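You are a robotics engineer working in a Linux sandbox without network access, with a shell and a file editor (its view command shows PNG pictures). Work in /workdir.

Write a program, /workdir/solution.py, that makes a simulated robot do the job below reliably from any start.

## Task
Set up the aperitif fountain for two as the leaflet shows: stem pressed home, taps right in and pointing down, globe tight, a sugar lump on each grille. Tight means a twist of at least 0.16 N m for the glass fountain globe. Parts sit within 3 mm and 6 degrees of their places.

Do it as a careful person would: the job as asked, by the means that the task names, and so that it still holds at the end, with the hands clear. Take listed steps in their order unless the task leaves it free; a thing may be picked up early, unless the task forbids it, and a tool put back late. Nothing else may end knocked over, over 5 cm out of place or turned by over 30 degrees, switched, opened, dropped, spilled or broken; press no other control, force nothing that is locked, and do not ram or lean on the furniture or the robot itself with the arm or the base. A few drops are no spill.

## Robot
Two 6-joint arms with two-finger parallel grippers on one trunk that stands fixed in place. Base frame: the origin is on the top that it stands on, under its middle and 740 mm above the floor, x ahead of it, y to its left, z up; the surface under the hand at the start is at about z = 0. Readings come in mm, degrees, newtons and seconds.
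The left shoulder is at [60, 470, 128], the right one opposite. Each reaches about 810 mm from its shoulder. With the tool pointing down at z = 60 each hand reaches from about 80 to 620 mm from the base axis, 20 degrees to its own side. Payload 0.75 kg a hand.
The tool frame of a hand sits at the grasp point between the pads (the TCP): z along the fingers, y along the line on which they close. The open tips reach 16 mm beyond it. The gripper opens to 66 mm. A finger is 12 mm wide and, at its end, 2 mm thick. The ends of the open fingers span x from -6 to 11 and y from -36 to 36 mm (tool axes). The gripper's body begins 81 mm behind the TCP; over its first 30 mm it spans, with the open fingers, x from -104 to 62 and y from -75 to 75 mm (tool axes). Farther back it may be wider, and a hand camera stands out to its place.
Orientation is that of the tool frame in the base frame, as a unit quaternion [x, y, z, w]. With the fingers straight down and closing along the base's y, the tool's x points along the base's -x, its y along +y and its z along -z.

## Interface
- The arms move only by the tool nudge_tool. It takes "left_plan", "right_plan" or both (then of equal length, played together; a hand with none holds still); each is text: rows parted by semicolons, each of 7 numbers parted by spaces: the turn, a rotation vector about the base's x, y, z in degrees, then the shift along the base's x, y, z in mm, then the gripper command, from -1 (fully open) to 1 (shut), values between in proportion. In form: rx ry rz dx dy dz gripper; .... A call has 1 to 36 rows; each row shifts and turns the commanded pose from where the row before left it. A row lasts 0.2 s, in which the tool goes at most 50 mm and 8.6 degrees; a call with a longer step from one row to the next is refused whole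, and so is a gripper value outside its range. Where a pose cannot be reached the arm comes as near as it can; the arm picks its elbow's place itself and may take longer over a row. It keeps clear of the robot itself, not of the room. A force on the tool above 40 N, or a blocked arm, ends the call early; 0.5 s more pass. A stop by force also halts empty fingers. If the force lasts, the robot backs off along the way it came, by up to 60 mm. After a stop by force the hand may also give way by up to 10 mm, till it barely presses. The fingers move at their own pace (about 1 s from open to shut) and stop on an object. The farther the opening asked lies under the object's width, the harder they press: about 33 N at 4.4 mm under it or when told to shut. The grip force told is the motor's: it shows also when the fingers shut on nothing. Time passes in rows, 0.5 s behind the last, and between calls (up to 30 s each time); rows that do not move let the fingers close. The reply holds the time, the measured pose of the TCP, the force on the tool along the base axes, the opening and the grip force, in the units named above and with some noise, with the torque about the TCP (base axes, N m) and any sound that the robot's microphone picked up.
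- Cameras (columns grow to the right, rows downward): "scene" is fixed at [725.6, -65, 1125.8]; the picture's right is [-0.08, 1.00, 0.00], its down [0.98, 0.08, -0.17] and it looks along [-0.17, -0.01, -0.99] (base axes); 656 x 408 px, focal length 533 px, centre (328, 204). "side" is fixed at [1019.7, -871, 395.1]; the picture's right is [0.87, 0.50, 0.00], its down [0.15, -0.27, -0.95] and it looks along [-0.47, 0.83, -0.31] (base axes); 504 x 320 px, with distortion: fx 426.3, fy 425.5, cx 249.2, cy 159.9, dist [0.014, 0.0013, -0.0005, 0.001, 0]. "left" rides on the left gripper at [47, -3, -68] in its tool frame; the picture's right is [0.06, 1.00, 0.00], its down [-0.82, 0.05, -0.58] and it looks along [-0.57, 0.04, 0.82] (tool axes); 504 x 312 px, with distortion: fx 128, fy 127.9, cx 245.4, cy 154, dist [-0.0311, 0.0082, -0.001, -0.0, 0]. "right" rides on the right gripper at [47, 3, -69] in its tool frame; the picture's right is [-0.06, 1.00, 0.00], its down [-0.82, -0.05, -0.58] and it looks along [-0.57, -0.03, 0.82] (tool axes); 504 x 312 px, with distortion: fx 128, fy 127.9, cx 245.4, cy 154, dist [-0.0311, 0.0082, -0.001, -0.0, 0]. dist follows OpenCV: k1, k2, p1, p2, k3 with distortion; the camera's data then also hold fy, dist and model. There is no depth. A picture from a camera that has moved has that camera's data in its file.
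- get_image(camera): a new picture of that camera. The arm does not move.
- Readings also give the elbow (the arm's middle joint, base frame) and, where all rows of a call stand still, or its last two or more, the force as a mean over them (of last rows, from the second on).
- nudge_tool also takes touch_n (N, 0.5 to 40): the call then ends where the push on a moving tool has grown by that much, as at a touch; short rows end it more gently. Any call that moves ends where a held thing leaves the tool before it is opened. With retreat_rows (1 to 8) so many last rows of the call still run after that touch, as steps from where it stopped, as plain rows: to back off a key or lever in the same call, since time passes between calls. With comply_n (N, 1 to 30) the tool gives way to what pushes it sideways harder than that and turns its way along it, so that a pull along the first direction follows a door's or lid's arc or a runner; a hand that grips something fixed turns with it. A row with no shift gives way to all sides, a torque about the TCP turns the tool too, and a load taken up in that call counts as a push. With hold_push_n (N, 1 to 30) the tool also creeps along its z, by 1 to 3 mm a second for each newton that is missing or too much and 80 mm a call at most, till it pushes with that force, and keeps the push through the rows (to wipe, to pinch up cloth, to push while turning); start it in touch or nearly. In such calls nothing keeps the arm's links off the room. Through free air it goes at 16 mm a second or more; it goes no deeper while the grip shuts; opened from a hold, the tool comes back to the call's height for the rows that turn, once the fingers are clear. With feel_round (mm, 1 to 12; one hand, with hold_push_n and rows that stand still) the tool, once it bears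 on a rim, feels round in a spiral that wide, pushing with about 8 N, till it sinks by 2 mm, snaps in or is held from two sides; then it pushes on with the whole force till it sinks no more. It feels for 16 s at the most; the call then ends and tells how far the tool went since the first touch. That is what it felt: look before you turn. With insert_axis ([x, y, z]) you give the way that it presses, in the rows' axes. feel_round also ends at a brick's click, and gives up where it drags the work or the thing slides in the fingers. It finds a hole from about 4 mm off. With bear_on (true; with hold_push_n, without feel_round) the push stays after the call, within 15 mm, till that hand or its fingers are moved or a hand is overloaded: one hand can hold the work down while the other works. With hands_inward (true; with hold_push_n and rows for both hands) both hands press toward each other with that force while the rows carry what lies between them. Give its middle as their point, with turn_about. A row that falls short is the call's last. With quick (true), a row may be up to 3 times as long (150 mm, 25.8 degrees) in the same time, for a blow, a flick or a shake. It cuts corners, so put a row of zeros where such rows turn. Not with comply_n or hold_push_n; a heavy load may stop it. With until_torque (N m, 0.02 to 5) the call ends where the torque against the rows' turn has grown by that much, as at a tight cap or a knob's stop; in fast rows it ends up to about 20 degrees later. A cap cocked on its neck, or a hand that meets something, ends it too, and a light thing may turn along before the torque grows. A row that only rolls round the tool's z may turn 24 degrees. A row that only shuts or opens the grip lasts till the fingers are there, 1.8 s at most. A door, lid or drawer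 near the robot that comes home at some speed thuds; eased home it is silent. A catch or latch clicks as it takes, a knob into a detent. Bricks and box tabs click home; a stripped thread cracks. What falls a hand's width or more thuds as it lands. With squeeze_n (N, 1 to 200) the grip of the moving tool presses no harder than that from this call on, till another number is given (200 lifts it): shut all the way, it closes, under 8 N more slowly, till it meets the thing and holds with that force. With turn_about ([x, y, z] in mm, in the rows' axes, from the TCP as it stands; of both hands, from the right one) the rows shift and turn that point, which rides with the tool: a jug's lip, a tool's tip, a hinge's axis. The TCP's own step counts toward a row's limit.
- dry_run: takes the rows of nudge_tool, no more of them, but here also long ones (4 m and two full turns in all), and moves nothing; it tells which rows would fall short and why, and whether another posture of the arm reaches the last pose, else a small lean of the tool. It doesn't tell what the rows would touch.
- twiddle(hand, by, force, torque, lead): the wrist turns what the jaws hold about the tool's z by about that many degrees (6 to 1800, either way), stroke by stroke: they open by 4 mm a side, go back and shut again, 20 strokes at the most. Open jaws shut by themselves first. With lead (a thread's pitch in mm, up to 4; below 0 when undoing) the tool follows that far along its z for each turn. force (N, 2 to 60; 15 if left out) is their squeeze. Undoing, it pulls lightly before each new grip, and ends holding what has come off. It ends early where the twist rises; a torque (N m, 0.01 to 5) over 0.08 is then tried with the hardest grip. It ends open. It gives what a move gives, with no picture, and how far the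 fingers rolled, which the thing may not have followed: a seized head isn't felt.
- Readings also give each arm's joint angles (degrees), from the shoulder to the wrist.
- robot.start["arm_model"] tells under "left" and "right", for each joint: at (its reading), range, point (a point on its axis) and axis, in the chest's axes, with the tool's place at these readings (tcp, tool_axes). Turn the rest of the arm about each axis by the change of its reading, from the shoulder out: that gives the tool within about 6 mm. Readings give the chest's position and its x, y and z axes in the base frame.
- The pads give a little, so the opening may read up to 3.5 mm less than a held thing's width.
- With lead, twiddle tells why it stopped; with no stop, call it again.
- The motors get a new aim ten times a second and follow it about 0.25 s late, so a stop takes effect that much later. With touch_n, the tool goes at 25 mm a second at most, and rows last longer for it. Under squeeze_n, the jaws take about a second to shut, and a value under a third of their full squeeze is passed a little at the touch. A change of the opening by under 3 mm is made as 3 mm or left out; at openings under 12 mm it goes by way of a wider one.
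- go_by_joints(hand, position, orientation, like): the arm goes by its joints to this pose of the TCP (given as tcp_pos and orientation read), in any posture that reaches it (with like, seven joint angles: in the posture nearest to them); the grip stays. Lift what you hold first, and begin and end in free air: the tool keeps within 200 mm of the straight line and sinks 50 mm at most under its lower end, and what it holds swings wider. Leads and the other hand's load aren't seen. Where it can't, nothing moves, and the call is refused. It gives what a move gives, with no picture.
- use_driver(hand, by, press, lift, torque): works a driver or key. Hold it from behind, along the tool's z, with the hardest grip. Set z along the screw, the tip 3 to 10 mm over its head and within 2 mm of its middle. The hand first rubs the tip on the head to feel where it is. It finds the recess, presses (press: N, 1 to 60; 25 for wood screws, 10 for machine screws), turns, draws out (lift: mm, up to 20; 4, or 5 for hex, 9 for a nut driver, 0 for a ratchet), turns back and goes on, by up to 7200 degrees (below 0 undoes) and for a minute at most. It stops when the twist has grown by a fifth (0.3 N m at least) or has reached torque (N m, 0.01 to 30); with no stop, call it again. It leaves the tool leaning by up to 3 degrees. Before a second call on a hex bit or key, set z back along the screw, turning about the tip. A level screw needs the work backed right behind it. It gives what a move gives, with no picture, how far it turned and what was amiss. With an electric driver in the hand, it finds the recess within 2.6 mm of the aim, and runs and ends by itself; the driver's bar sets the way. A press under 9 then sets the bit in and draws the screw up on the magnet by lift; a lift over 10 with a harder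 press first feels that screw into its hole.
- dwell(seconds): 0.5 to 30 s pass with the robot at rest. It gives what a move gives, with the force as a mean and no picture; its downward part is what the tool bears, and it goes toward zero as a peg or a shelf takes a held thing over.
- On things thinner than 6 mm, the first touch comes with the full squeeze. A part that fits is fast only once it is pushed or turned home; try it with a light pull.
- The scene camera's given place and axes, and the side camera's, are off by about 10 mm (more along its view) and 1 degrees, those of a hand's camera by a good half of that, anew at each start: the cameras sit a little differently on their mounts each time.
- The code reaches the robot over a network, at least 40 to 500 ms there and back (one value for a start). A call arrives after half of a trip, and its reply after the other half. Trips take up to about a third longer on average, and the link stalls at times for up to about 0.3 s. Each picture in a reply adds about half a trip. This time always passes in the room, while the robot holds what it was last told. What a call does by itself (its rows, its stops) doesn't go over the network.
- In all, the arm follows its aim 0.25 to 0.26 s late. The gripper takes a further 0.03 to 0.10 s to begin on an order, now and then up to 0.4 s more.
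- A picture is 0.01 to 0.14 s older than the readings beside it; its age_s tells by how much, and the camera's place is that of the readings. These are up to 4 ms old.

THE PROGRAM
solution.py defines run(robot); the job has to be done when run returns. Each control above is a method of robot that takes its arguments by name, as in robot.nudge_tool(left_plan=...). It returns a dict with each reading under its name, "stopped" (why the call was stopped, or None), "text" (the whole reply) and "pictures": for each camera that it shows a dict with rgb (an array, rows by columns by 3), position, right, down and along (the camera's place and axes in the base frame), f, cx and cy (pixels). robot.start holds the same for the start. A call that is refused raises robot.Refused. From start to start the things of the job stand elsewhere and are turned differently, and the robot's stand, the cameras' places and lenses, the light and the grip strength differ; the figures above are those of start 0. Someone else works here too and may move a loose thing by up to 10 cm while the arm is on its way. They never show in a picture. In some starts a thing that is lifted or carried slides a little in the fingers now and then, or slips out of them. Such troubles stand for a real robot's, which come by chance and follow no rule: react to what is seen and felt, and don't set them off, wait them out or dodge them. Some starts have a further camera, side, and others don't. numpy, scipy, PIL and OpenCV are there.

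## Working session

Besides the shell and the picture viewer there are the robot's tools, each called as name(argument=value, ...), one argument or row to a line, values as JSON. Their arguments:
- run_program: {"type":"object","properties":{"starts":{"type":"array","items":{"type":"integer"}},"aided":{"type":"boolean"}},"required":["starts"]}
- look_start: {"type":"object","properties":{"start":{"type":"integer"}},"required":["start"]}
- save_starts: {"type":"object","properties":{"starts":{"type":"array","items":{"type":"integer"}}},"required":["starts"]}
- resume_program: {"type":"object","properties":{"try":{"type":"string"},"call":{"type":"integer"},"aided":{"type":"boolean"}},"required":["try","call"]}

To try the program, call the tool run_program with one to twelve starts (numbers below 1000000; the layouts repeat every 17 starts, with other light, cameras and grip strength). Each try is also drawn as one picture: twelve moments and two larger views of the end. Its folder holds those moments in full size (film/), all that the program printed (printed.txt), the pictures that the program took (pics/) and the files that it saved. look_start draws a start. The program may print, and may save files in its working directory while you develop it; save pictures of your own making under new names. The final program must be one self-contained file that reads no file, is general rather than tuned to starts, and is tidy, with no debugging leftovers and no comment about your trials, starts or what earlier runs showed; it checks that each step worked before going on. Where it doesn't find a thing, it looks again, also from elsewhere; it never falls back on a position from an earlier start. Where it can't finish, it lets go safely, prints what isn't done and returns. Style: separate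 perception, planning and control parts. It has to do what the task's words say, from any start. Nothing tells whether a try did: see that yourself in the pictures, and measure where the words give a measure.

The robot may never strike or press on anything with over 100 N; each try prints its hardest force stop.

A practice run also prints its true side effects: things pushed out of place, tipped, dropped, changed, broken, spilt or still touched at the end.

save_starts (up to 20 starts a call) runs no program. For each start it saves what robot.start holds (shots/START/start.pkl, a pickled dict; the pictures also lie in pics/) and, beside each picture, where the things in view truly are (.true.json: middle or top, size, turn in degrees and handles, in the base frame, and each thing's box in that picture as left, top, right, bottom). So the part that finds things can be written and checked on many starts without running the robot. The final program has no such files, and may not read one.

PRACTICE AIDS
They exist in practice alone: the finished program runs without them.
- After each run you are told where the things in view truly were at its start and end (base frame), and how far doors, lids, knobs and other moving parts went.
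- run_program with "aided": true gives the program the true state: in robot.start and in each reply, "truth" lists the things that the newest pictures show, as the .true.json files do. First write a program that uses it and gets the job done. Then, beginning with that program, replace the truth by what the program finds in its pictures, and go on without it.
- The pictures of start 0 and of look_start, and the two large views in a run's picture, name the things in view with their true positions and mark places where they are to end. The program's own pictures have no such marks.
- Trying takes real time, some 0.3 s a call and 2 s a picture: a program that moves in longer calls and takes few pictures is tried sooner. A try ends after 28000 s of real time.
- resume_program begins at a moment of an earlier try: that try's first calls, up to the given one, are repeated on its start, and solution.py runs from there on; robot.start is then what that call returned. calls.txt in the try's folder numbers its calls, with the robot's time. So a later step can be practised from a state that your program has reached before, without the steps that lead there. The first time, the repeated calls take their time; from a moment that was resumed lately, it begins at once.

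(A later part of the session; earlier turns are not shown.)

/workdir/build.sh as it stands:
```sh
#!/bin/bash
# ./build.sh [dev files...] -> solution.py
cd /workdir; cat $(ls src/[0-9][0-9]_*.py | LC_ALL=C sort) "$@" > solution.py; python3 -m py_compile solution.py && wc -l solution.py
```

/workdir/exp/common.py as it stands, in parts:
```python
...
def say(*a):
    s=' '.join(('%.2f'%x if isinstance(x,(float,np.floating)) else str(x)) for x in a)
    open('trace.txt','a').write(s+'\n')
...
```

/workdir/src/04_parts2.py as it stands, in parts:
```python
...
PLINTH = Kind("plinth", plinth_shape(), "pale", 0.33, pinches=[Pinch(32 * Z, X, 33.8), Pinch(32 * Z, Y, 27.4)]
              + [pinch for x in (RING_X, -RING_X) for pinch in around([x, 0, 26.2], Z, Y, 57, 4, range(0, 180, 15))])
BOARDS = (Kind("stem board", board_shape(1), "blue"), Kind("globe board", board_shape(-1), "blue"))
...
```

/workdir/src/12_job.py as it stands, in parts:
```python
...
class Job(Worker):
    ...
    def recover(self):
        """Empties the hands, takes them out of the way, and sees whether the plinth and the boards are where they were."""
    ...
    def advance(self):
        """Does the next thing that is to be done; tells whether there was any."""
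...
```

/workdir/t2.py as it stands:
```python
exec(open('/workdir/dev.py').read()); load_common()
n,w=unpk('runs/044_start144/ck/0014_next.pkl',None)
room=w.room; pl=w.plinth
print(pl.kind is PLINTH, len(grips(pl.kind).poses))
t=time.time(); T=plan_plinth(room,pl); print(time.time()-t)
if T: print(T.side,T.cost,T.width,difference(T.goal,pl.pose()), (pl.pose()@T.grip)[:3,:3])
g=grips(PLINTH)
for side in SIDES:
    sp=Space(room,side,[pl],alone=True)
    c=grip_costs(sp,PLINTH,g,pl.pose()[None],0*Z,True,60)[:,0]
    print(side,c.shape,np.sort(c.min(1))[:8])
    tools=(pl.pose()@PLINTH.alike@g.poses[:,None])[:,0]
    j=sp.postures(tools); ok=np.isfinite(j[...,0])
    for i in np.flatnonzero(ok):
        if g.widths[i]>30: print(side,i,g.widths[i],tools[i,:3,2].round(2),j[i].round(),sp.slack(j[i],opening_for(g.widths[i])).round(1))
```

```bash
cd /workdir && export OMP_NUM_THREADS=1; sed -i 's/around(\[x, 0, 26.2\]/around([x, 0, 27.8]/' src/04_parts2.py; python3 t2.py | head -30; sed -n 125,165p exp/common.py; sed -n 8,18p runs/044_start144/calls.txt | cut -c1-150
```

```text
True 685
4.495737552642822
left 5.56006933499054 57.0 [-120.    0.    0.    0.    0.   30.] [[-0.24  0.96  0.14]
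 [ 0.83  0.27 -0.48]
 [-0.5  -0.   -0.87]]
left (685, 1) [0. 0. 0. 0. 0. 0. 0. 0.]
left 365 57.0 [ 0.67 -0.37 -0.64] [33. 55. 52. -7. 23.  9.] -8.4
left 402 57.0 [ 0.94  0.01 -0.34] [ 54.  45.  86. -97.  51. 127.] -42.0
left 403 57.0 [ 0.87  0.01 -0.5 ] [ 53.  42.  84. -82.  45. 112.] -37.3
left 404 57.0 [ 0.77  0.01 -0.64] [ 51.  41.  79. -62.  43.  93.] -33.0
left 405 57.0 [ 0.64  0.01 -0.77] [ 48.  42.  72. -43.  46.  74.] -29.5
left 406 57.0 [ 0.5   0.01 -0.87] [ 46.  45.  63. -27.  54.  59.] -27.4
left 407 57.0 [ 0.34  0.01 -0.94] [ 44.  50.  50. -15.  66.  49.] -28.5
left 419 57.0 [ 0.17  0.   -0.98] [  41.   58.   33.   -7.   82. -137.] -31.3
left 420 57.0 [ 0.34  0.01 -0.94] [  44.   49.   52.  -15.   65. -131.] -28.3
left 421 57.0 [ 0.5   0.01 -0.87] [  46.   44.   64.  -27.   54. -120.] -27.3
left 422 57.0 [ 0.64  0.01 -0.77] [  49.   42.   73.  -43.   46. -105.] -30.1
left 423 57.0 [ 0.77  0.01 -0.64] [ 51.  41.  79. -63.  43. -86.] -33.3
left 424 57.0 [ 0.87  0.01 -0.5 ] [ 53.  43.  84. -82.  45. -67.] -37.8
left 425 57.0 [ 0.9   0.26 -0.34] [ 57.  53.  70. -81.  65. 118.] -48.9
left 426 57.0 [ 0.83  0.24 -0.5 ] [ 55.  50.  69. -70.  61. 108.] -42.7
left 427 57.0 [ 0.74  0.21 -0.64] [ 53.  48.  65. -56.  59.  96.] -41.9
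left 428 57.0 [ 0.62  0.18 -0.77] [ 50.  48.  60. -42.  61.  84.] -40.0
left 429 57.0 [ 0.48  0.14 -0.87] [ 48.  50.  52. -29.  66.  73.] -37.1
left 430 57.0 [ 0.33  0.09 -0.94] [ 45.  54.  41. -18.  75.  64.] -35.6
left 443 57.0 [ 0.33  0.09 -0.94] [  45.   54.   43.  -18.   74. -116.] -35.7
left 444 57.0 [ 0.48  0.14 -0.87] [  48.   50.   53.  -30.   66. -106.] -37.4
left 445 57.0 [ 0.62  0.18 -0.77] [ 51.  48.  61. -43.  61. -95.] -40.4
left 446 57.0 [ 0.74  0.21 -0.64] [ 53.  48.  66. -56.  59. -83.] -42.6
left 447 57.0 [ 0.83  0.24 -0.5 ] [ 55.  50.  69. -70.  61. -71.] -43.3
Worker.refit_held=refit_held
traced(Worker,'centre',lambda r,w,hand,part,seat,*a:say('centred',w.robot.n,rel(part,seat)))
traced(Job,'review',lambda r,w:say('REVIEW',w.robot.n,*['%s%s'%(nm(s.kind),rel(s.part,s).round(1)) for s in w.seats if s.part]))
_print=print
SAID=[]
def print(*a):
    say('!!!!',*a); _print(*a); SAID.append(a)
    if SAID[-4:]==[a]*4 or len(SAID)>9: raise RuntimeError('dev stop')
def run(robot):
    spy=Spy(robot); t=time.time()
    try:
        if robot.start['t']>0:
            spy.n,w=unpk(open('/workdir/exp/resume.txt').read().split()[0],spy); w.room.read(robot.start)
            w.__dict__.setdefault('drags',9); w.__dict__.setdefault('reviewed',False)
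            for h in w.hands.values(): h.__dict__.setdefault('roll',np.zeros(3))
            for st in w.seats: st.__dict__.setdefault('unscrewed',FITS[st.kind].thread)
            if 'recover' in open('/workdir/exp/resume.txt').read(): w.recover()
        else: w=Job(spy)
        main(w)
        say('END',[nm(s.kind) for s in w.seats if not s.done],'calls',spy.n,'real %.0f cpu %.0f'%(time.time()-t,time.process_time()))
    except Exception as e:
        say(traceback.format_exc())
        if "dev stop" not in str(e): _print(traceback.format_exc()[-250:])
    pickle.dump(spy.log,open('log.pkl','wb'))
def main(w): w.run()
8 41.3 s nudge_tool
9 41.6 s get_image
10 43.6 s nudge_tool
11 44.9 s nudge_tool
12 50.6 s nudge_tool
13 51.0 s get_image
14 52.3 s get_image
15 67.7 s nudge_tool
16 68.0 s get_image
17 73.9 s nudge_tool
18 74.2 s get_imageException ignored on flushing sys.stdout:
BrokenPipeError: [Errno 32] Broken pipe
```

```bash
cd /workdir && echo /workdir/runs/044_start144/ck/0009_recover.pkl > exp/resume.txt && cat > exp/stop1.py <<'E'
def main(w):
    for _ in range(4):
        if w.plinth_placed: break
        try: w.advance()
        except Trouble as e: say('!!!!',e); w.recover()
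E
./build.sh exp/common.py exp/stop1.py
```

```text
3039 solution.py
```

resume_program(
  try="044_start144",
  call=9,
  aided=true,
)

```text
start 144: the program ran to its end; ended at 103 s after 29 calls; force stops 0; side effects: none; picture: runs/045_start144/film.png
truly, at the start (base frame, mm): marble fountain plinth middle [538.0, 87.0, 19.0], turned 1.0 degrees; aperitif glass middle [635.0, -301.0, 49.0], turned 1.0 degrees; sugar grille middle [609.0, -212.0, 16.0], turned 86.0 degrees; sugar lump middle [562.0, -372.0, 9.0], turned -12.0 degrees; brass fountain tap middle [540.0, -199.0, 28.0], turned -94.0 degrees; black tap key middle [517.0, -274.0, 23.0], turned 72.0 degrees; aperitif glass middle [588.0, 304.0, 49.0], turned -179.0 degrees; sugar grille middle [633.0, 487.0, 15.0], turned 77.0 degrees; sugar lump middle [596.0, 564.0, 13.0], turned 142.0 degrees; brass fountain tap middle [500.0, 408.0, 18.0], turned 134.0 degrees; black tap key middle [569.0, 440.0, 23.0], turned 144.0 degrees; fountain stem middle [377.0, 389.0, 19.0], turned 112.0 degrees; glass fountain globe middle [415.0, -146.0, 60.0], turned -145.0 degrees; aperitif fountain leaflet middle [183.0, 102.0, 133.0], turned 86.0 degrees; board with fountain globe middle [514.0, -205.0, 15.0], turned 86.0 degrees; board with fountain stem middle [512.0, 390.0, 15.0], turned 104.0 degrees
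truly, at the end (base frame, mm): marble fountain plinth middle [481.0, 77.0, 19.0], turned 30.0 degrees; aperitif glass middle [635.0, -301.0, 49.0], turned 1.0 degrees; sugar grille middle [609.0, -212.0, 16.0], turned 86.0 degrees; sugar lump middle [562.0, -372.0, 9.0], turned -12.0 degrees; brass fountain tap middle [540.0, -199.0, 28.0], turned -94.0 degrees; black tap key middle [517.0, -274.0, 23.0], turned 72.0 degrees; aperitif glass middle [588.0, 304.0, 49.0], turned -179.0 degrees; sugar grille middle [633.0, 487.0, 15.0], turned 77.0 degrees; sugar lump middle [596.0, 564.0, 13.0], turned 142.0 degrees; brass fountain tap middle [500.0, 408.0, 18.0], turned 134.0 degrees; black tap key middle [569.0, 440.0, 23.0], turned 144.0 degrees; fountain stem middle [377.0, 389.0, 19.0], turned 112.0 degrees; glass fountain globe middle [415.0, -146.0, 60.0], turned -145.0 degrees; aperitif fountain leaflet middle [183.0, 102.0, 133.0], turned 86.0 degrees; striped t-shirt middle [326.0, -476.0, 31.0], its own corners (two of the hem, then the upper outer ends) [[292.0, -448.0, 2.0], [350.0, -459.0, 1.0], [412.0, -444.0, 1.0], [278.0, -513.0, 1.0]], the middle of its top edge [391.0, -495.0, 19.0], 20% lying open; board with fountain globe middle [514.0, -205.0, 15.0], turned 86.0 degrees
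```

```bash
cd /workdir; grep -n -B7 -A2 '!!!!' runs/044_start143/trace.txt | cut -c1-220 | head -70
```

```text
45-== checkpoint 33 next
46-    slow plan_plinth 5s
47-== checkpoint 33 next
48-    travel 34 r q [ -0. -20. 100.   0.  90.   0.] miss 
49-    travel 35 l q [11. 25. 73. 14. 95. 42.] miss 
50-  look 36 left board:0.69 plinth:0.40 grille:0.81 tap:0.56 glass:0.15 (2.2s)
51-  # 38 ['the left forearm leant on something, up to 7 N']
52:!!!! Trouble: the left arm met something on its way.
53-== checkpoint 38 recover
54-  # 39 ['the left forearm leant on something, up to 5 N']
--
56-    travel 41 l q [  0. -20. 100.  -0.  90.   0.] miss 
57-  look 42 scene board:0.67 board:0.77 plinth:0.62 globe:0.58 tap:0.51 tap:0.44 glass:0.18 glass:0.34 (3.2s)
58-== checkpoint 42 next
59-  look 43 scene board:0.67 board:0.76 plinth:0.62 globe:0.56 tap:0.52 tap:0.47 glass:0.15 glass:0.32 (2.8s)
60-    travel 44 l q [11. 24. 74. 14. 94. 41.] miss 
61-  look 45 left board:0.72 plinth:0.39 grille:0.80 tap:0.60 glass:0.38 (1.9s)
62-  # 47 ['the left forearm leant on something, up to 7 N']
63:!!!! Trouble: the left arm met something on its way.
64-== checkpoint 47 recover
65-  # 48 ['the left forearm leant on something, up to 5 N']
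66-    travel 50 l q [ -0. -20. 100.   0.  90.  -0.] miss 
67-  look 51 scene board:0.67 board:0.76 plinth:0.62 globe:0.56 tap:0.50 tap:0.48 glass:0.19 glass:0.24 (1.8s)
68-== checkpoint 51 next
69-  look 52 scene board:0.66 board:0.77 plinth:0.61 globe:0.56 tap:0.51 tap:0.47 glass:0.17 glass:0.25 (2.0s)
70-    travel 53 l q [11. 24. 74. 14. 94. 41.] miss 
71-  look 54 left board:0.71 plinth:0.37 grille:0.80 tap:0.47 glass:0.11 (1.7s)
72-  # 56 ['the left forearm leant on something, up to 6 N']
73:!!!! Trouble: the left arm met something on its way.
74-== checkpoint 56 recover
75-  # 57 ['the left forearm leant on something, up to 6 N']
--
781-    glide 642 r miss [ 0.4 -1.1  3.1  0.4  0.  -0.1] push 1.50 F [-5.9 -9.3 -0.8] T [ 0.19 -0.13 -0.14] gap 54.00 sur [ 0.27  1.46 -0.45 -0.51  0.07  0.42]
782-  pressed 642 left 10.63 push 1.50 
783-home 642 [-0.26 -0.18  5.63 -0.11 -0.39 -0.06] False
784-  look 644 right board:0.57 plinth:0.84 grille:0.33 grille:0.38 stem:0.44 globe:0.77 tap:0.23 tap:0.54 key:0.71 (1.3s)
785-  look 645 left board:0.67 plinth:0.72 grille:0.78 grille:0.65 stem:0.46 globe:0.62 tap:0.70 glass:0.28 key:0.11 key:0.55 (1.4s)
786-  measured 645 [426.0, 94.0, 234.0] -127.00 0 est [425.12  92.12 234.31] 107.11 0.29
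787-inside 645 [-0.49  0.18  5.56 -0.08 -0.29 -0.13]
788:!!!! Trouble: the right hand cannot reach that far.
789-== checkpoint 645 recover
790-    travel 648 l q [ -0. -20. 100.  -0.  90.   0.] miss 
--
915-  look 903 left board:0.76 plinth:0.76 grille:0.38 stem:0.61 globe:0.79 tap:0.63 lump:0.40 key:0.55 (1.0s)
916-    travel 904 l q [ 51.   0. 103. -29.  56. 155.] miss 
917-  look 905 left board:0.75 plinth:0.76 grille:0.33 stem:0.60 globe:0.66 tap:0.62 lump:0.39 key:0.52 (0.7s)
918-CONFIRM 905 key True [-0.4  0.5  0.4  0.4  0.7  1.9] [407.0, 163.0, 176.0] 108.00 2 plinth [427.0, 95.0, 19.0] 107.00
919-REVIEW 905 stem[ 0.1  0.4  0.3 -0.   0.   0.3] glass[-0.2  0.2  1.  -0.8 -0.3  1. ] glass[ 0.2  0.   0.5 -0.9 -0.4  0.2] grille[-0.9  0.8  0.6  0.3 -0.8 -5.5] grille[-0.5  0.4  0.3  0.4  0.7  0.4] lump[ 0.2  0.8  0.3
920-== checkpoint 905 next
921-    travel 908 l q [ -1. -20. 100.   1.  90.  -1.] miss 
922:!!!! The fountain is set up.
923-END [] calls 908 real 2194 cpu 328
```

```bash
cd /workdir && sed -n 1,12p runs/044_start143/trace.txt | cut -c1-220; sed -n 74,100p runs/044_start143/trace.txt | cut -c1-220; export OMP_NUM_THREADS=1; python3 ov.py 044.143 36 42 45 54; cat ov.py | head -20
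```

```text
  look 6 left board:0.47 board:0.64 plinth:0.39 (2.3s)
  look 7 right board:0.60 board:0.65 plinth:0.58 (1.1s)
survey plinth True [489.0, 93.0, 19.0] 166.00 0 est [487.6   91.26  19.02] 165.80 0.01
survey leaflet True [192.0, 162.0, 133.0] 80.00 0 est [165.17 152.11 131.41] -0.31 0.00
survey grille True [644.0, 374.0, 14.0] 132.00 19 est [645.34 369.9   23.13] 5.11 5.12
survey grille True [582.0, -254.0, 16.0] -72.00 0 est [ 578.53 -255.49   16.02] 1.11 0.11
survey stem True [437.0, 326.0, 23.0] 75.00 92 est [437.48 323.24  25.11] 75.03 91.81
survey globe True [280.0, -157.0, 47.0] -109.00 103 est [ 281.37 -154.86   50.67] -175.46 103.32
survey tap True [514.0, 450.0, 18.0] -174.00 15 est [512.75 447.6   18.5 ] -174.58 15.01
survey tap True [495.0, -188.0, 18.0] 58.00 15 est [ 493.55 -188.78   18.46] 56.70 14.93
survey glass True [632.0, -49.0, 45.0] 103.00 15 est [632.14 -46.6   45.32] -75.93 20.99
survey glass True [539.0, 284.0, 49.0] -87.00 0 est [532.75 277.26  62.48] -127.96 18.12
== checkpoint 56 recover
  # 57 ['the left forearm leant on something, up to 6 N']
    travel 59 l q [ -0. -20. 100.   0.  90.  -1.] miss 
  look 60 scene board:0.66 board:0.77 plinth:0.61 globe:0.59 tap:0.48 tap:0.47 glass:0.26 glass:0.22 (3.0s)
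== checkpoint 60 next
  look 61 scene board:0.66 board:0.77 plinth:0.62 globe:0.56 tap:0.51 tap:0.49 glass:0.31 glass:0.32 (1.9s)
    travel 62 l q [11. 24. 73. 14. 95. 41.] miss 
  look 63 left board:0.70 plinth:0.39 grille:0.80 tap:0.57 glass:0.24 (1.7s)
    travel 65 l q [ 59.   4. 125. -55.  65.  61.] miss 
  look 66 left board:0.70 plinth:0.55 tap:0.60 glass:0.55 (1.0s)
  fit 66 stem True 0.64 [437.0, 326.0, 23.0] 75.00 92 est [433.42 324.26  25.06] 75.14 91.39
  fit 66 tap True 0.62 [514.0, 450.0, 18.0] -174.00 15 est [510.44 449.12  17.57] -173.60 14.20
  fit 66 glass True 0.58 [539.0, 284.0, 49.0] -87.00 0 est [535.62 282.92  49.18] -0.04 0.40
  fit 66 key True 0.47 [520.0, 350.0, 23.0] -20.00 0 est [518.31 349.17  21.97] 155.91 1.17
choose stem left cost 1.04 width 14.40 tilt 24.81 xup 0.33
    travel 67 l q [  32.    8.  116.  -26.   44. -147.] miss [ 0.5 -1.1  0.  -0.2 -0.1 -0.4]
  look 68 left board:0.68 plinth:0.39 stem:0.59 tap:0.75 glass:0.42 key:0.52 (2.3s)
    glide 69 l miss [-2.1  1.4 -1.3  0.   0.1  0. ] push 0.00 F [0.4 0.3 0.6] T [-0.04  0.04 -0.02] gap 26.00 sur [-0.06  0.47 -0.15  0.29  0.04 -0.37]
  look 70 left board:0.72 plinth:0.36 stem:0.66 tap:0.76 glass:0.45 key:0.52 (1.3s)
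    settle 71 l 0.3 [ 0.3  0.1 -0.2 -0.  -0.3 -0.2]
    glide 72 l miss [ 0.5  0.   1.1  0.  -0.3  0.2] push 0.00 F [-2.8  2.3 -0.6] T [-0.04 -0.1  -0.06] gap 26.00 sur [-0.14  0.47 -0.2   0.15 -0.15 -0.22]
    settle 72 l 1.3 [ 0.5  0.   1.1  0.  -0.3  0.2]
    jaws 73 (0, 200) gap 14.40 grip 29.20
    glide 74 l miss [-1.2 -0.3 -1.9 -0.4  0.3 -0.1] push 0.00 F [ 0.4 -0.3 -6.6] T [-0.08 -0.08 -0.04] gap 14.40 sur [ 0.06 -1.21 -0.62 -0.41  0.38  0.28]
  look 75 left board:0.73 plinth:0.50 stem:0.64 tap:0.75 glass:0.26 key:0.50 (1.6s)
lifted 75 stem [-0.4  1.5  0.7 -0.6  0.2  0.5] 0.64 [437.0, 325.0, 66.0] 75.00 92 est [434.72 322.73  65.91] 75.19 92.54
    travel 76 l q [-24.  38.  70. -14.  89. -77.] miss [ 0.2 -0.1 -1.9 -0.1  0.1  0. ]
# python3 ov.py RUN n n n ... : overlays
import cv2,numpy as np,sys,glob
run=sys.argv[1].replace('.','_start'); a=[]
for n in sys.argv[2:]:
    f=max(f for f in glob.glob('/workdir/runs/%s/ov/*'%run) if int(f.split('/')[-1][:4])<=int(n)); im=cv2.resize(cv2.imread(f),(756,468),interpolation=cv2.INTER_AREA)
    cv2.putText(im,f.split('/')[-1],(4,16),0,0.6,(0,0,255),2); a.append(im)
if len(a)%2: a.append(a[0]*0)
cv2.imwrite('/workdir/v/a.jpg',np.vstack([np.hstack(a[i:i+2]) for i in range(0,len(a),2)]),[1,88])
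```

```bash
cd /workdir && cat src/08_room.py; grep -h "survey leaflet" runs/0{36,37,38,44}_*/trace.txt | cut -c1-120
```

```text
ROUGHLY_FLAT = [30, 30, 0.1, 0.05, 0.05, 2]     # how unsure the first pose of a thing is that lies flat on the table


class Room:
    """What is known of the hands, the cameras and the things on the table."""

    def __init__(self, start):
        self.belief = Belief()
        self.tools = {side: Tool(self.belief, Arm(start, side)) for side in SIDES}
        self.cameras = {"scene": Frame(self.belief, camera_pose(start["pictures"]["scene"]), [10, 10, 16, 1, 1, 1])}
        for side, tool in self.tools.items():
            mount = inverse(read_tcp(start, side)) @ camera_pose(start["pictures"][side])
            self.cameras[side] = Frame(self.belief, mount, [6, 6, 6, 0.5, 0.5, 0.5], tool)
        self.jaws = Body(self.belief, Kind("finger", FINGERS[1], "dark"), np.eye(4), np.zeros(6))
        self.bodies, self.clutter, self.front = [], [], None
        self.suspect = []       # balls round spots where something may lie that has not been made out
        self.failed_grips = []  # poses of a TCP in which the fingers did not get hold
        self.read(start)

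    def read(self, reply):
        for side, tool in self.tools.items():
            joints, tcp = np.delete(reply[side + "_joint angles"], 2), read_tcp(reply, side)
            finer = tool.parent.arm.nearest(tcp, joints)
            if np.abs(finer - joints).max() < 0.25:
                joints = (joints + finer) / 2
            tool.read(joints, tcp, reply[side + "_finger_gap"])

    def add(self, kind, pose, sigma):
        self.bodies.append(Body(self.belief, kind, pose, sigma))
        return self.bodies[-1]

    def arm_as_balls(self, side, at_tool):
        linkage = self.tools[side].parent
        centres, radii, _ = arm_balls(linkage.arm, linkage.joints + linkage.offsets, at_tool)
        return Balls(apply(linkage.stand, centres), radii), np.eye(4)

    def blockers(self, camera, but=None):
        """All that may hide something from a camera."""
        found = [(body.shape, body.pose()) for body in self.bodies if body is not but and body.known and not body.shape.glassy]
        for side, tool in self.tools.items():
            found += tool.fingers() + ([] if side == camera else [self.arm_as_balls(side, GRIPPER_BALLS)])
        return found

    def exposure(self, picture, body):
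        """The share of a body's edges in a picture that nothing hides."""
        seen, whole = (Edges(picture, body.shape, body.pose(), blockers).count for blockers in (self.blockers(picture.camera, body), []))
        return seen / max(whole, 1)

    def calibrate_mount(self, picture):
        """Finds where a hand's camera sits, from the dark fingers in its picture."""
        tool, camera = self.tools[picture.camera], self.cameras[picture.camera]
        dark = 1 / (1 + np.exp((picture.rgb.max(2) - 85) / 10))
        for size, spreads in ((4, (8, 8, 5, 5, 3, 3, 2, 2)), (1.6, (3, 3, 2, 2))):
            picture.pose = camera.pose()
            seen = [(Edges(picture, shape, pose, spacing=5), pose) for shape, pose in tool.fingers()]
            points = np.vstack([apply(pose, edges.local[edges.contours]) for edges, pose in seen])
            normals = np.vstack([edges.normals[edges.contours] for edges, _ in seen])

            def score(samples, spread):
                pixels = picture.project(points - size * samples[:, None])
                inner, outer = (sample(blurred(dark, spread), pixels + normals * spread * s) for s in (-1.2, 1.2))
                return (inner - outer).mean(1)

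            camera.reset(tool, shift(size * cross_entropy(score, 3, spreads)) @ picture.pose, [1.5] * 3 + [0.45] * 3)
        matches = []
        for shape, pose in tool.fingers() * 2:
            self.jaws.shape = shape
            self.jaws.reset(tool, pose, [0.15] * 3 + [0.1] * 3)
            matches.append(sight(self.jaws, camera, picture, []) or 0)
        return min(matches[2:]) > self.jaws.kind.least_match

    def see(self, picture, bodies=None):
        """Learns from a picture, beginning with the largest things in it."""
        camera = self.cameras[picture.camera]
        picture.pose = camera.pose()

        def looming(body):
            return picture.focal[0] * body.shape.radius / norm(body.middle() - place(picture.pose))

        for body in sorted(bodies or self.bodies, key=lambda b: (b.kind not in FLAT, -looming(b))):
            body.match = None
            if body.known and body.kind is not LEAFLET and looming(body) > (9 if body.inspected else 13):
                body.match = sight(body, camera, picture, self.blockers(picture.camera, body))
            picture.matches[body] = body.match or 0

    def lay(self, body, pose, sigma):
        """Notes that a thing lies on the table, where it is known as well as the nearest board is."""
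        body.reset(self.landmark(place(pose)), pose, sigma, shift(apply(pose, body.shape.middle)))
        body.known = True

    def landmark(self, point):
        """The nearest board, or else the fixed camera."""
        return min(self.of_kind(*BOARDS), key=lambda board: norm(board.middle() - point), default=self.cameras["scene"])

    def under(self, point):
        """The spot on the ground under a point."""
        return point * [1, 1, 0] + Z * self.ground(point)

    def has_room(self, kind, pose):
        """Whether a thing can be at a pose without reaching into another that has been made out."""
        points = apply(pose, kind.balls[:, :3])
        return all(body.shape.clearance(apply(inverse(body.pose()), points)).min() > -6
                   for body in self.bodies if body.known and (body.inspected or body.kind is LEAFLET))

    def held_by(self, side):
        return next((body for body in self.bodies if body.parent is self.tools[side]), None)

    def of_kind(self, *kinds):
        return [body for body in self.bodies if body.kind in kinds]

    def ground(self, points):
        """The height of the plinth, a board or the table under points."""
        heights = np.zeros(np.shape(points)[:-1])
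        for body in self.of_kind(*FLAT):
            half, top = ((125, 60), SLAB) if body.kind is PLINTH else ((145, 135), BOARD_TOP)
            heights[np.all(np.abs(apply(inverse(body.pose()), points)[..., :2]) < half, -1)] = top
        return heights


class Finder:
    """Seeks things all over the table in one picture, leaving out what is accounted for."""

    def __init__(self, room, picture):
        self.room, self.picture = room, picture
        picture.pose = room.cameras[picture.camera].pose()
        arms = [room.arm_as_balls(side, gripper_balls(tool.gap)) for side, tool in room.tools.items() if side != picture.camera]
        self.hidden = picture.covered(arms, 9) | picture.covered(sum((tool.fingers() for tool in room.tools.values()), []), 4)
        self.views = [(picture, room.blockers(picture.camera))]

    def evidence(self, hue, hidden=-0.6, grounds=BOARDS):
        known = [(body.shape, body.pose()) for body in self.room.bodies if body.known and body.kind not in grounds]
        taken = self.picture.covered(known + self.room.clutter, 2)
        return np.where(self.hidden, hidden, np.where(taken, -0.6, 2 * hue - 1))

    def table_front(self):
        """How far ahead the table reaches."""
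        plain = from_above(self.picture, 1 - 2 * np.minimum(2 * self.picture.standout, 1), 0)[:, 40:-40].mean(1)
        return GRID[np.cumsum(plain * (GRID[:, 0, 0] > 450)).argmax(), 0, 0]

    def table_cells(self):
        return (GRID[..., 0] > 190) & (GRID[..., 0] < self.room.front + 10)

    def on_the_table(self, pose):
        """The pose flat on the table that looks like a given one."""
        return frame(self.picture.on_plane(self.picture.project(place(pose)), 0), Z, pose[:3, 0])

    def flat_things(self, kinds, count):
        """The kinds and poses of large flat things that look alike at first sight, as they do when turned round."""
        found = []
        for score, pose in likely_poses(kinds[0], self.picture, self.evidence(self.picture.hues[kinds[0].colour], 0), self.table_cells()):
            if score > 0.6 and len(found) < count:
                fits = [(kind, *polish(kind, polish(kind, pose @ turn(Z, angle), self.views)[0], self.views))
                        for kind in kinds for angle in range(0, 360, 90)]
                kind, pose, *_ = max(fits, key=lambda fit: fit[-1])
                found.append((kind, self.on_the_table(pose)))
        return found

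    def moved(self, body):
        """The pose of a flat thing that may have been pushed over the table by a hand's width."""
        steps = np.arange(-108, 109, 4)
        blockers = [blocker for blocker in self.views[0][1] if norm(place(blocker[1]) - body.middle()) > 200]
        poses = body.pose() @ turn(Z, np.arange(-30, 31, 3))
        return self.on_the_table(best_fit(body.kind, poses, np.array(list(itertools.product(steps, steps, [0]))), [(self.picture, blockers)], 3)[0])

    def leaflet(self):
        """The pose of the leaflet, which stands between the arms and faces the work."""
        between_the_arms = (GRID[..., 0] < 330) & (np.abs(GRID[..., 1]) < 330)
        facing = [pose for pose in lying_poses(LEAFLET, 2) if pose[0, 0] > 0.8]
        evidence = self.evidence(self.picture.hues["pale"], 0)
        found = likely_poses(LEAFLET, self.picture, evidence, between_the_arms, facing, [200, 0, 130] - place(self.picture.pose))
        return self.on_the_table(polish(LEAFLET, found[0][1], self.views)[0]) if found else None

    def clutter(self):
        """Balls over all that is too large to be a part."""
        unknown = (from_above(self.picture, self.evidence(self.picture.standout), 40) > 0) & (GRID[..., 0] < self.room.front - 40)
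        cores = cv2.erode((unknown & self.table_cells()).astype(np.uint8), disc(62 / CELL), borderValue=0)
        spots = GRID[::8, ::8][(unknown & (cv2.dilate(cores, disc(100 / CELL)) > 0))[::8, ::8]]
        return [(Balls(np.vstack([spots + 25 * Z, spots + 70 * Z]), np.full(2 * len(spots), 28)), np.eye(4))] if len(spots) else []

    def part(self, kind, shunned=(), near=None):
        """The likeliest pose of a part, away from spots where it was sought in vain; None if none is likely."""
        allowed, line = self.table_cells(), self.picture.pose[:3, 2] if self.picture.camera == "scene" else -Z
        for spot in shunned:
            allowed &= norm((GRID - spot)[..., :2]) > 22
        if near is not None:
            allowed &= norm((GRID - near)[..., :2]) < 70 + kind.shape.radius
            line = near - place(self.picture.pose)
        hue, grounds = self.picture.hues[kind.colour], BOARDS
        if kind.colour != "pale" and (shunned or near is not None):
            plinth = self.picture.covered([(body.shape, body.pose()) for body in self.room.of_kind(PLINTH)], 2)
            hue, grounds = np.where(plinth, ramp(hue, 0.7, 1), hue), FLAT
        likely = likely_poses(kind, self.picture, self.evidence(hue, grounds=grounds), allowed, line=line)
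        best = (0, None)
        for score, pose in likely:
            if score > max(0.3, likely[0][0] - 0.15):
                pose, _, merit = fit_lying(kind, self.room.under(apply(pose, kind.shape.middle)), self.views, 3)
                best = max(best, ((score + merit / 2) * self.room.has_room(kind, pose), pose), key=lambda found: found[0])
        return best[1]
survey leaflet True n o   t r u t h
survey leaflet True n o   t r u t h
survey leaflet True n o   t r u t h
survey leaflet True n o   t r u t h
survey leaflet True n o   t r u t h
survey leaflet True [178.0, 139.0, 133.0] 89.00 0 est [164.56 145.15 131.41] -0.23 0.00
survey leaflet True n o   t r u t h
survey leaflet True n o   t r u t h
survey leaflet True [192.0, 162.0, 133.0] 80.00 0 est [185.96 169.76 131.41] -11.34 0.00
survey leaflet True n o   t r u t h
survey leaflet True n o   t r u t h
survey leaflet True n o   t r u t h
survey leaflet True n o   t r u t h
survey leaflet True n o   t r u t h
survey leaflet True n o   t r u t h
survey leaflet True n o   t r u t h
survey leaflet True n o   t r u t h
survey leaflet True n o   t r u t h
survey leaflet True n o   t r u t h
survey leaflet True n o   t r u t h
survey leaflet True n o   t r u t h
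survey leaflet True n o   t r u t h
survey leaflet True n o   t r u t h
survey leaflet True n o   t r u t h
survey leaflet True n o   t r u t h
survey leaflet True n o   t r u t h
survey leaflet True n o   t r u t h
survey leaflet True n o   t r u t h
survey leaflet True n o   t r u t h
survey leaflet True n o   t r u t h
survey leaflet True n o   t r u t h
survey leaflet True n o   t r u t h
survey leaflet True n o   t r u t h
survey leaflet True n o   t r u t h
survey leaflet True [178.0, 139.0, 133.0] 89.00 0 est [176.37 138.66 131.41] -0.40 0.00
survey leaflet True n o   t r u t h
survey leaflet True [192.0, 162.0, 133.0] 80.00 0 est [165.17 152.11 131.41] -0.31 0.00
survey leaflet True n o   t r u t h
survey leaflet True n o   t r u t h
survey leaflet True n o   t r u t h
survey leaflet True n o   t r u t h
survey leaflet True n o   t r u t h
```

View /workdir/v/a.jpg

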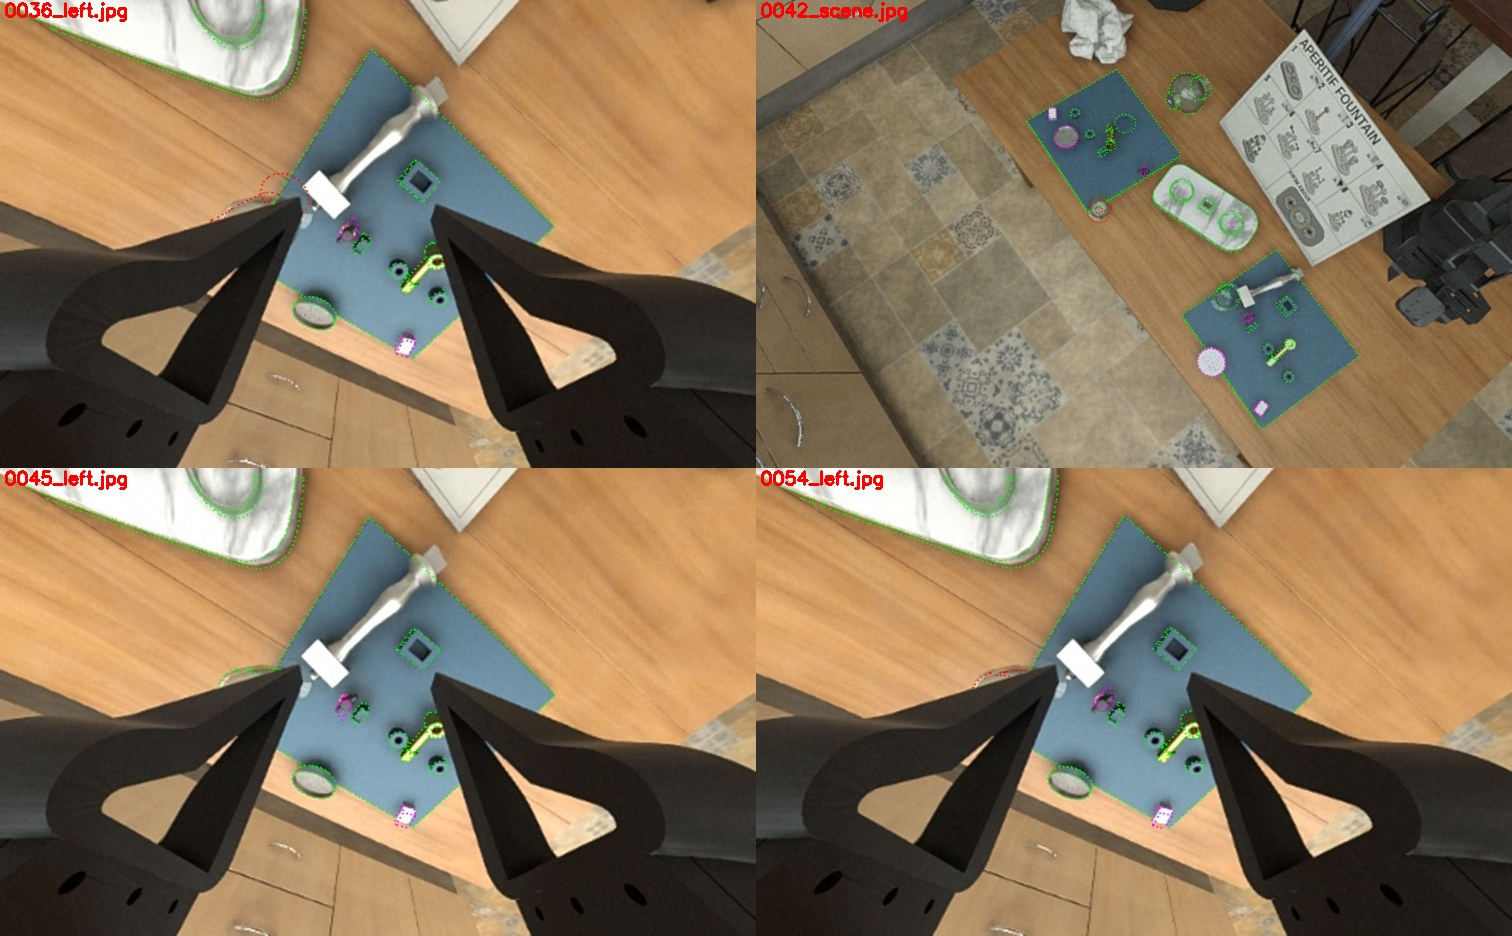

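```bash
cd /workdir && cat src/07_search.py src/07_search2.py | head -150; cat sv.py | head -50
```

```text
def lying_poses(kind, step, ups=None):
    """Ways in which a thing can lie with its middle over the origin, on the plane z = 0."""
    poses = []
    for up in ups or kind.ups:
        upright = inverse(frame(np.zeros(3), up, X if abs(unit(up)[0]) < 0.7 else Z)) @ shift(-kind.shape.middle)
        upright = shift(-Z * apply(upright, kind.shape.hull)[:, 2].min()) @ upright
        same = angle_between(kind.alike[:, :3, :3] @ up, up) < 1
        poses.extend(turn(Z, np.arange(0, 360 / same.sum(), step if same.sum() < 5 else 360)) @ upright)
    return poses


def fitness(edges, pixels, spread):
    """How well edges at those pixels agree with the picture's edges and with what stands out in it."""
    picture, rim = edges.picture, edges.contours
    inner, outer = (sample(picture.standout, pixels[..., rim, :] + s * edges.normals[rim]) for s in (-1.5, 2))
    return edges.layer.respond(pixels, edges.normals, spread).mean(-1) + (inner - outer).sum(-1) / max(rim.sum(), 1)


# How far a fit may stray from its first pose.
FREE, FIRM, SPUN, STILL = np.array([[6, 6, 5, 14, 14, 14], [6, 6, 1, 0.6, 0.6, 14], [3, 3, 3, 0.7, 0.7, 20], [0.2] * 6])


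def polish(kind, pose, views, spread=FREE):
    """Fits a pose to the edges in several views: pairs of a picture and what may hide things in it.

    Gives the pose, the share of edges that match, and a score to compare fits by.
    """
    middle, first = shift(kind.shape.middle), pose
    prior = np.diag(spread ** -2)
    for reach, width in ((6, 3), (4, 2), (3, 1.2), (2, 0.8)):
        seen = [Edges(picture, kind.shape, pose, blockers) for picture, blockers in views]
        seen = [edges.search(reach) for edges in seen if edges.count > 5]
        for _ in range(2):
            information, pull, steps = prior, -prior @ difference(pose @ middle, first @ middle), twists(pose @ middle)
            for more, further in (edges.information(pose, width) for edges in seen):
                information, pull = information + steps.T @ more @ steps, pull + steps.T @ further
            pose = nudged(pose @ middle, np.linalg.solve(information, pull)) @ inverse(middle)
    if not seen:
        return pose, 0, 0
    shares = unit([min(edges.count, 80) for edges in seen]) ** 2
    match = shares @ [edges.match(pose) for edges in seen]
    score = shares @ [fitness(edges, edges.picture.project(apply(pose, edges.local)), 0) for edges in seen]
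    return pose, match, match + score / 2


def best_fit(kind, poses, shifts, views, count=8, spread=FREE):
    """The best fit of a thing that is near one of some poses, shifted by one of some shifts."""
    guesses = []
    for pose in poses:
        scores = np.zeros(len(shifts))
        for picture, blockers in views:
            edges = Edges(picture, kind.shape, pose, blockers, spacing=3)
            if edges.count > 5:
                scores += fitness(edges, picture.project(apply(pose, edges.local) + shifts[:, None]), 1)
        guesses.append((scores.max(), shift(shifts[scores.argmax()]) @ pose))
    chosen = []
    for _, pose in sorted(guesses, key=lambda guess: -guess[0]):
        if len(chosen) < count and all(distance(pose @ kind.alike, other)[1].min() > 20 for other in chosen):
            chosen.append(pose)
    return max((polish(kind, pose, views, spread) for pose in chosen), key=lambda fit: fit[2])


def fit_lying(kind, spot, views, reach, tumbled=False, step=0):
    """The best fit of a thing near a spot: lying firmly on it, unless a leaning or raised pose is clearly better.

    It may lean over a step of some height, by which the ground falls away near the spot.
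    """
    def fit(ups, heights, count, spread):
        poses = shift(spot) @ lying_poses(kind, 8 if kind.shape.radius > 60 else 15, ups)
        shifts = np.arange(-reach, reach + 1, 3)
        return best_fit(kind, poses, np.array(list(itertools.product(shifts, shifts, heights))), views, count, spread)

    firm, free = fit(kind.rests, [0], 4, FIRM), fit(kind.ups, np.arange(9, -1 - 0.7 * step, -4.5), 8, FREE)
    best = firm if firm[2] > free[2] - 0.04 else free
    if tumbled and best[1] < kind.least_match + 0.15:
        anyhow = fit(kind.leanings, [0, 6], 12, FREE)
        best = best if best[2] > anyhow[2] - 0.06 else anyhow
    return best


def tinge(kind, pose, views):
    """How much of a thing's own colour there is just inside its contour."""
    hues = []
    for picture, blockers in views:
        edges = Edges(picture, kind.shape, pose, blockers)
        hues.extend(sample(picture.hues[kind.colour], edges.pixels - 2 * edges.normals)[edges.contours] if edges.count else [])
    return np.mean(hues or 0)


def slid(pose, toward, pinch, roll):
    """A pose moved toward another as far as the pads allow, whose pose is pinch: by sliding, turning, and rolling."""
    slip = difference(inverse(pinch) @ toward @ inverse(pose) @ pinch, np.eye(4))
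    rolling = np.concatenate([np.zeros(3), (inverse(pinch) @ pose)[:3, :3] @ roll])
    return pinch @ nudged(np.eye(4), slip * [1, 0, 1, 0, 1, 0] + rolling * (rolling @ slip)) @ inverse(pinch) @ pose


def fit_held(part, pinch, roll, views):
    """The best fit of a thing that may have slid, turned and rolled between the pads, whose pose is pinch."""
    steps, rolls = np.arange(-10, 10.1, 1.25), range(-88, 89, 8) if roll.any() else [0]
    turned, rolled = np.transpose([(a, b) for a in range(-66, 67, 6) for b in rolls if abs(a) < 7 or abs(b) < 17])
    poses = turn_about(place(pinch), pinch[:3, 1], turned) @ turn_about(place(pinch), part.pose()[:3, :3] @ roll, rolled) @ part.pose()
    return best_fit(part.kind, poses, np.array(list(itertools.product(steps, [0], steps))) @ pinch[:3, :3].T, views, 4)


CELL = 3.0
GRID = np.stack(np.meshgrid(np.arange(-90, 810, CELL), np.arange(-720, 720, CELL), 0, indexing="ij"), -1)[:, :, 0]


def from_above(picture, image, height):
    """An image in a picture's pixels as seen from straight above, at some height; zero out of view."""
    pixels = picture.project(GRID + height * Z)
    return sample(image.astype(np.float32), pixels) * picture.inside(pixels, 1)


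def stencil(shape, pose, line):
    """A filter that responds to a shape's outline as seen along a line, and not to what is round it."""
    halo = 2 + int(shape.radius / 40)
    half = int(shape.radius * norm(line / line[2]) / CELL) + halo + 2
    inside = np.zeros((2 * half + 1,) * 2, np.uint8)
    for corners in shape.corners:
        points = (corners - shape.middle) @ pose[:3, :3].T
        cells = (points - points[:, 2:] * line / line[2])[:, 1::-1] / CELL + half
        cv2.fillConvexPoly(inside, cv2.convexHull((cells * 16).round().astype(np.int32)), 1, shift=4)
    ring = cv2.dilate(inside, disc(halo + 1)) - cv2.dilate(inside, disc(1))
    return (inside / inside.sum() - ring / ring.sum()).astype(np.float32) / 2


def likely_poses(kind, picture, evidence, allowed, poses=None, line=-Z):
    """The few places where a thing's outline best fits evidence from -1 to 1, as scores and poses."""
    poses = poses or lying_poses(kind, min(20, 700 / kind.shape.radius))
    heights = [round(apply(pose, kind.shape.middle)[2]) + 4 for pose in poses]
    charts = {height: from_above(picture, evidence, height) for height in set(heights)}
    best, which = np.zeros(allowed.shape, np.float32), np.zeros(allowed.shape, int)
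    for i, (pose, height) in enumerate(zip(poses, heights)):
        scores = cv2.filter2D(charts[height], -1, stencil(kind.shape, pose, line), borderType=cv2.BORDER_CONSTANT)
        which[scores > best] = i
        best = np.maximum(best, scores)
    best *= allowed
    found = []
    while len(found) < 4 and best.max() > 0.1:
        cell = np.unravel_index(best.argmax(), best.shape)
        found.append((best[cell], shift(GRID[cell]) @ poses[which[cell]]))
        best[norm(GRID - GRID[cell]) < kind.shape.radius + 8] = 0
    return found
# python3 sv.py "[starts]" : replays the survey of recorded runs
exec(open("/workdir/dev.py").read())
def things_of(e): return e["truth"] if isinstance(e["truth"],list) else e["truth"]["things"]
from PIL import Image
def run_of(s): return max(d for d in glob.glob('/workdir/runs/0[34]*_start%d'%s) if os.path.exists(d+'/pics/003_left.png'))
class Replay:
    class Refused(Exception): pass
    def __init__(s,n):
        s.s=n; s.start=start_of(n); s.d=run_of(n); s.log=load(s.d+'/log.pkl'); s.n=0
    def go_by_joints(s,**k): s.n+=1; assert s.log[s.n-1][1]=='go_by_joints'; return s.log[s.n-1][3]
    def get_image(s,camera):
        s.n=max(s.n,2); n=next(e[0] for e in s.log[s.n:7]+s.log[2:7] if e[1]=='get_image' and e[2]['camera']==camera); s.n=n
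        f=sorted(f for f in glob.glob(s.d+'/pics/0[01]*.png') if '/000_' not in f)[n-3]; assert camera in f
        d=json.load(open(f[:-3]+'json')); d['rgb']=np.array(Image.open(f).convert('RGB'))
        return {'pictures':{camera:d}}
    def nudge_tool(s,**k): raise Trouble('move')
    def things(s):
        out={}
        for e in s.log[2:7]:
            if 'truth' in e[3]:
                for t in things_of(e[3]): out.setdefault((t['name'],round(t['centre'][1]/40)),t)
        for t in json.load(open('/workdir/shots/%d/pics/000_scene.true.json'%s.s))['things']+things_of(next(e[3] for e in reversed(s.log) if e[1]=='get_image'))*0: out.setdefault((t['name'],round(t['centre'][1]/40)),t)
        for e in s.log[7:200]:
            for t in things_of(e[3]) if e[1]=='get_image' else []:
                if t['name'].startswith('board') and not any(k[0]==t['name'] for k in out): out[t['name'],0]=t
        return list(out.values())
def errs(w,th):
    o=[]
    for b in w.room.of_kind(*FLAT):
        c=[t for t in th if t['name'].startswith('board' if b.kind in BOARDS else 'marble')]
        t=min(c,key=lambda t:norm(np.array(t['centre'])-b.middle())); d=place(b.pose())[:2]-t['centre'][:2]
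        y=heading(b.pose()[:2,0])-t['yaw']; y=(y+90)%180-90 if b.kind is PLINTH else (y+180)%360-180
        o.append('%s%s %2.0f %+4.0f'%('P' if b.kind is PLINTH else BOARDS.index(b.kind),'' if b.kind is PLINTH else t['name'].split()[-1][0],norm(d),y))
    return ' | '.join(o)
if __name__=='__main__':
    Scout.guess_parts=lambda *a,**k:None; Finder.leaflet=lambda f:None; Finder.clutter=lambda f:[]
    _see=Room.see; OUT=[]
    def see(r,p,bodies=None):
        _see(r,p,bodies); OUT.append(p.camera[0]+':'+','.join('%.2f'%p.matches[b] for b in r.of_kind(*FLAT)))
        if len(sys.argv)>2: print('   ',OUT[-1],errs(w,R.things()))
    Room.see=see
    for s in eval(sys.argv[1]):
        R=Replay(s); w=Job(R); OUT.clear(); t=time.time()
        try: w.survey()
        except Trouble as e: print(e)
        c=R.start['pictures']['scene']
        print(s,'tilt %2.0f'%angle_between(np.array(c['along']),-Z),errs(w,R.things()),' '.join(OUT),'%.0fs'%(time.time()-t),flush=True)
```

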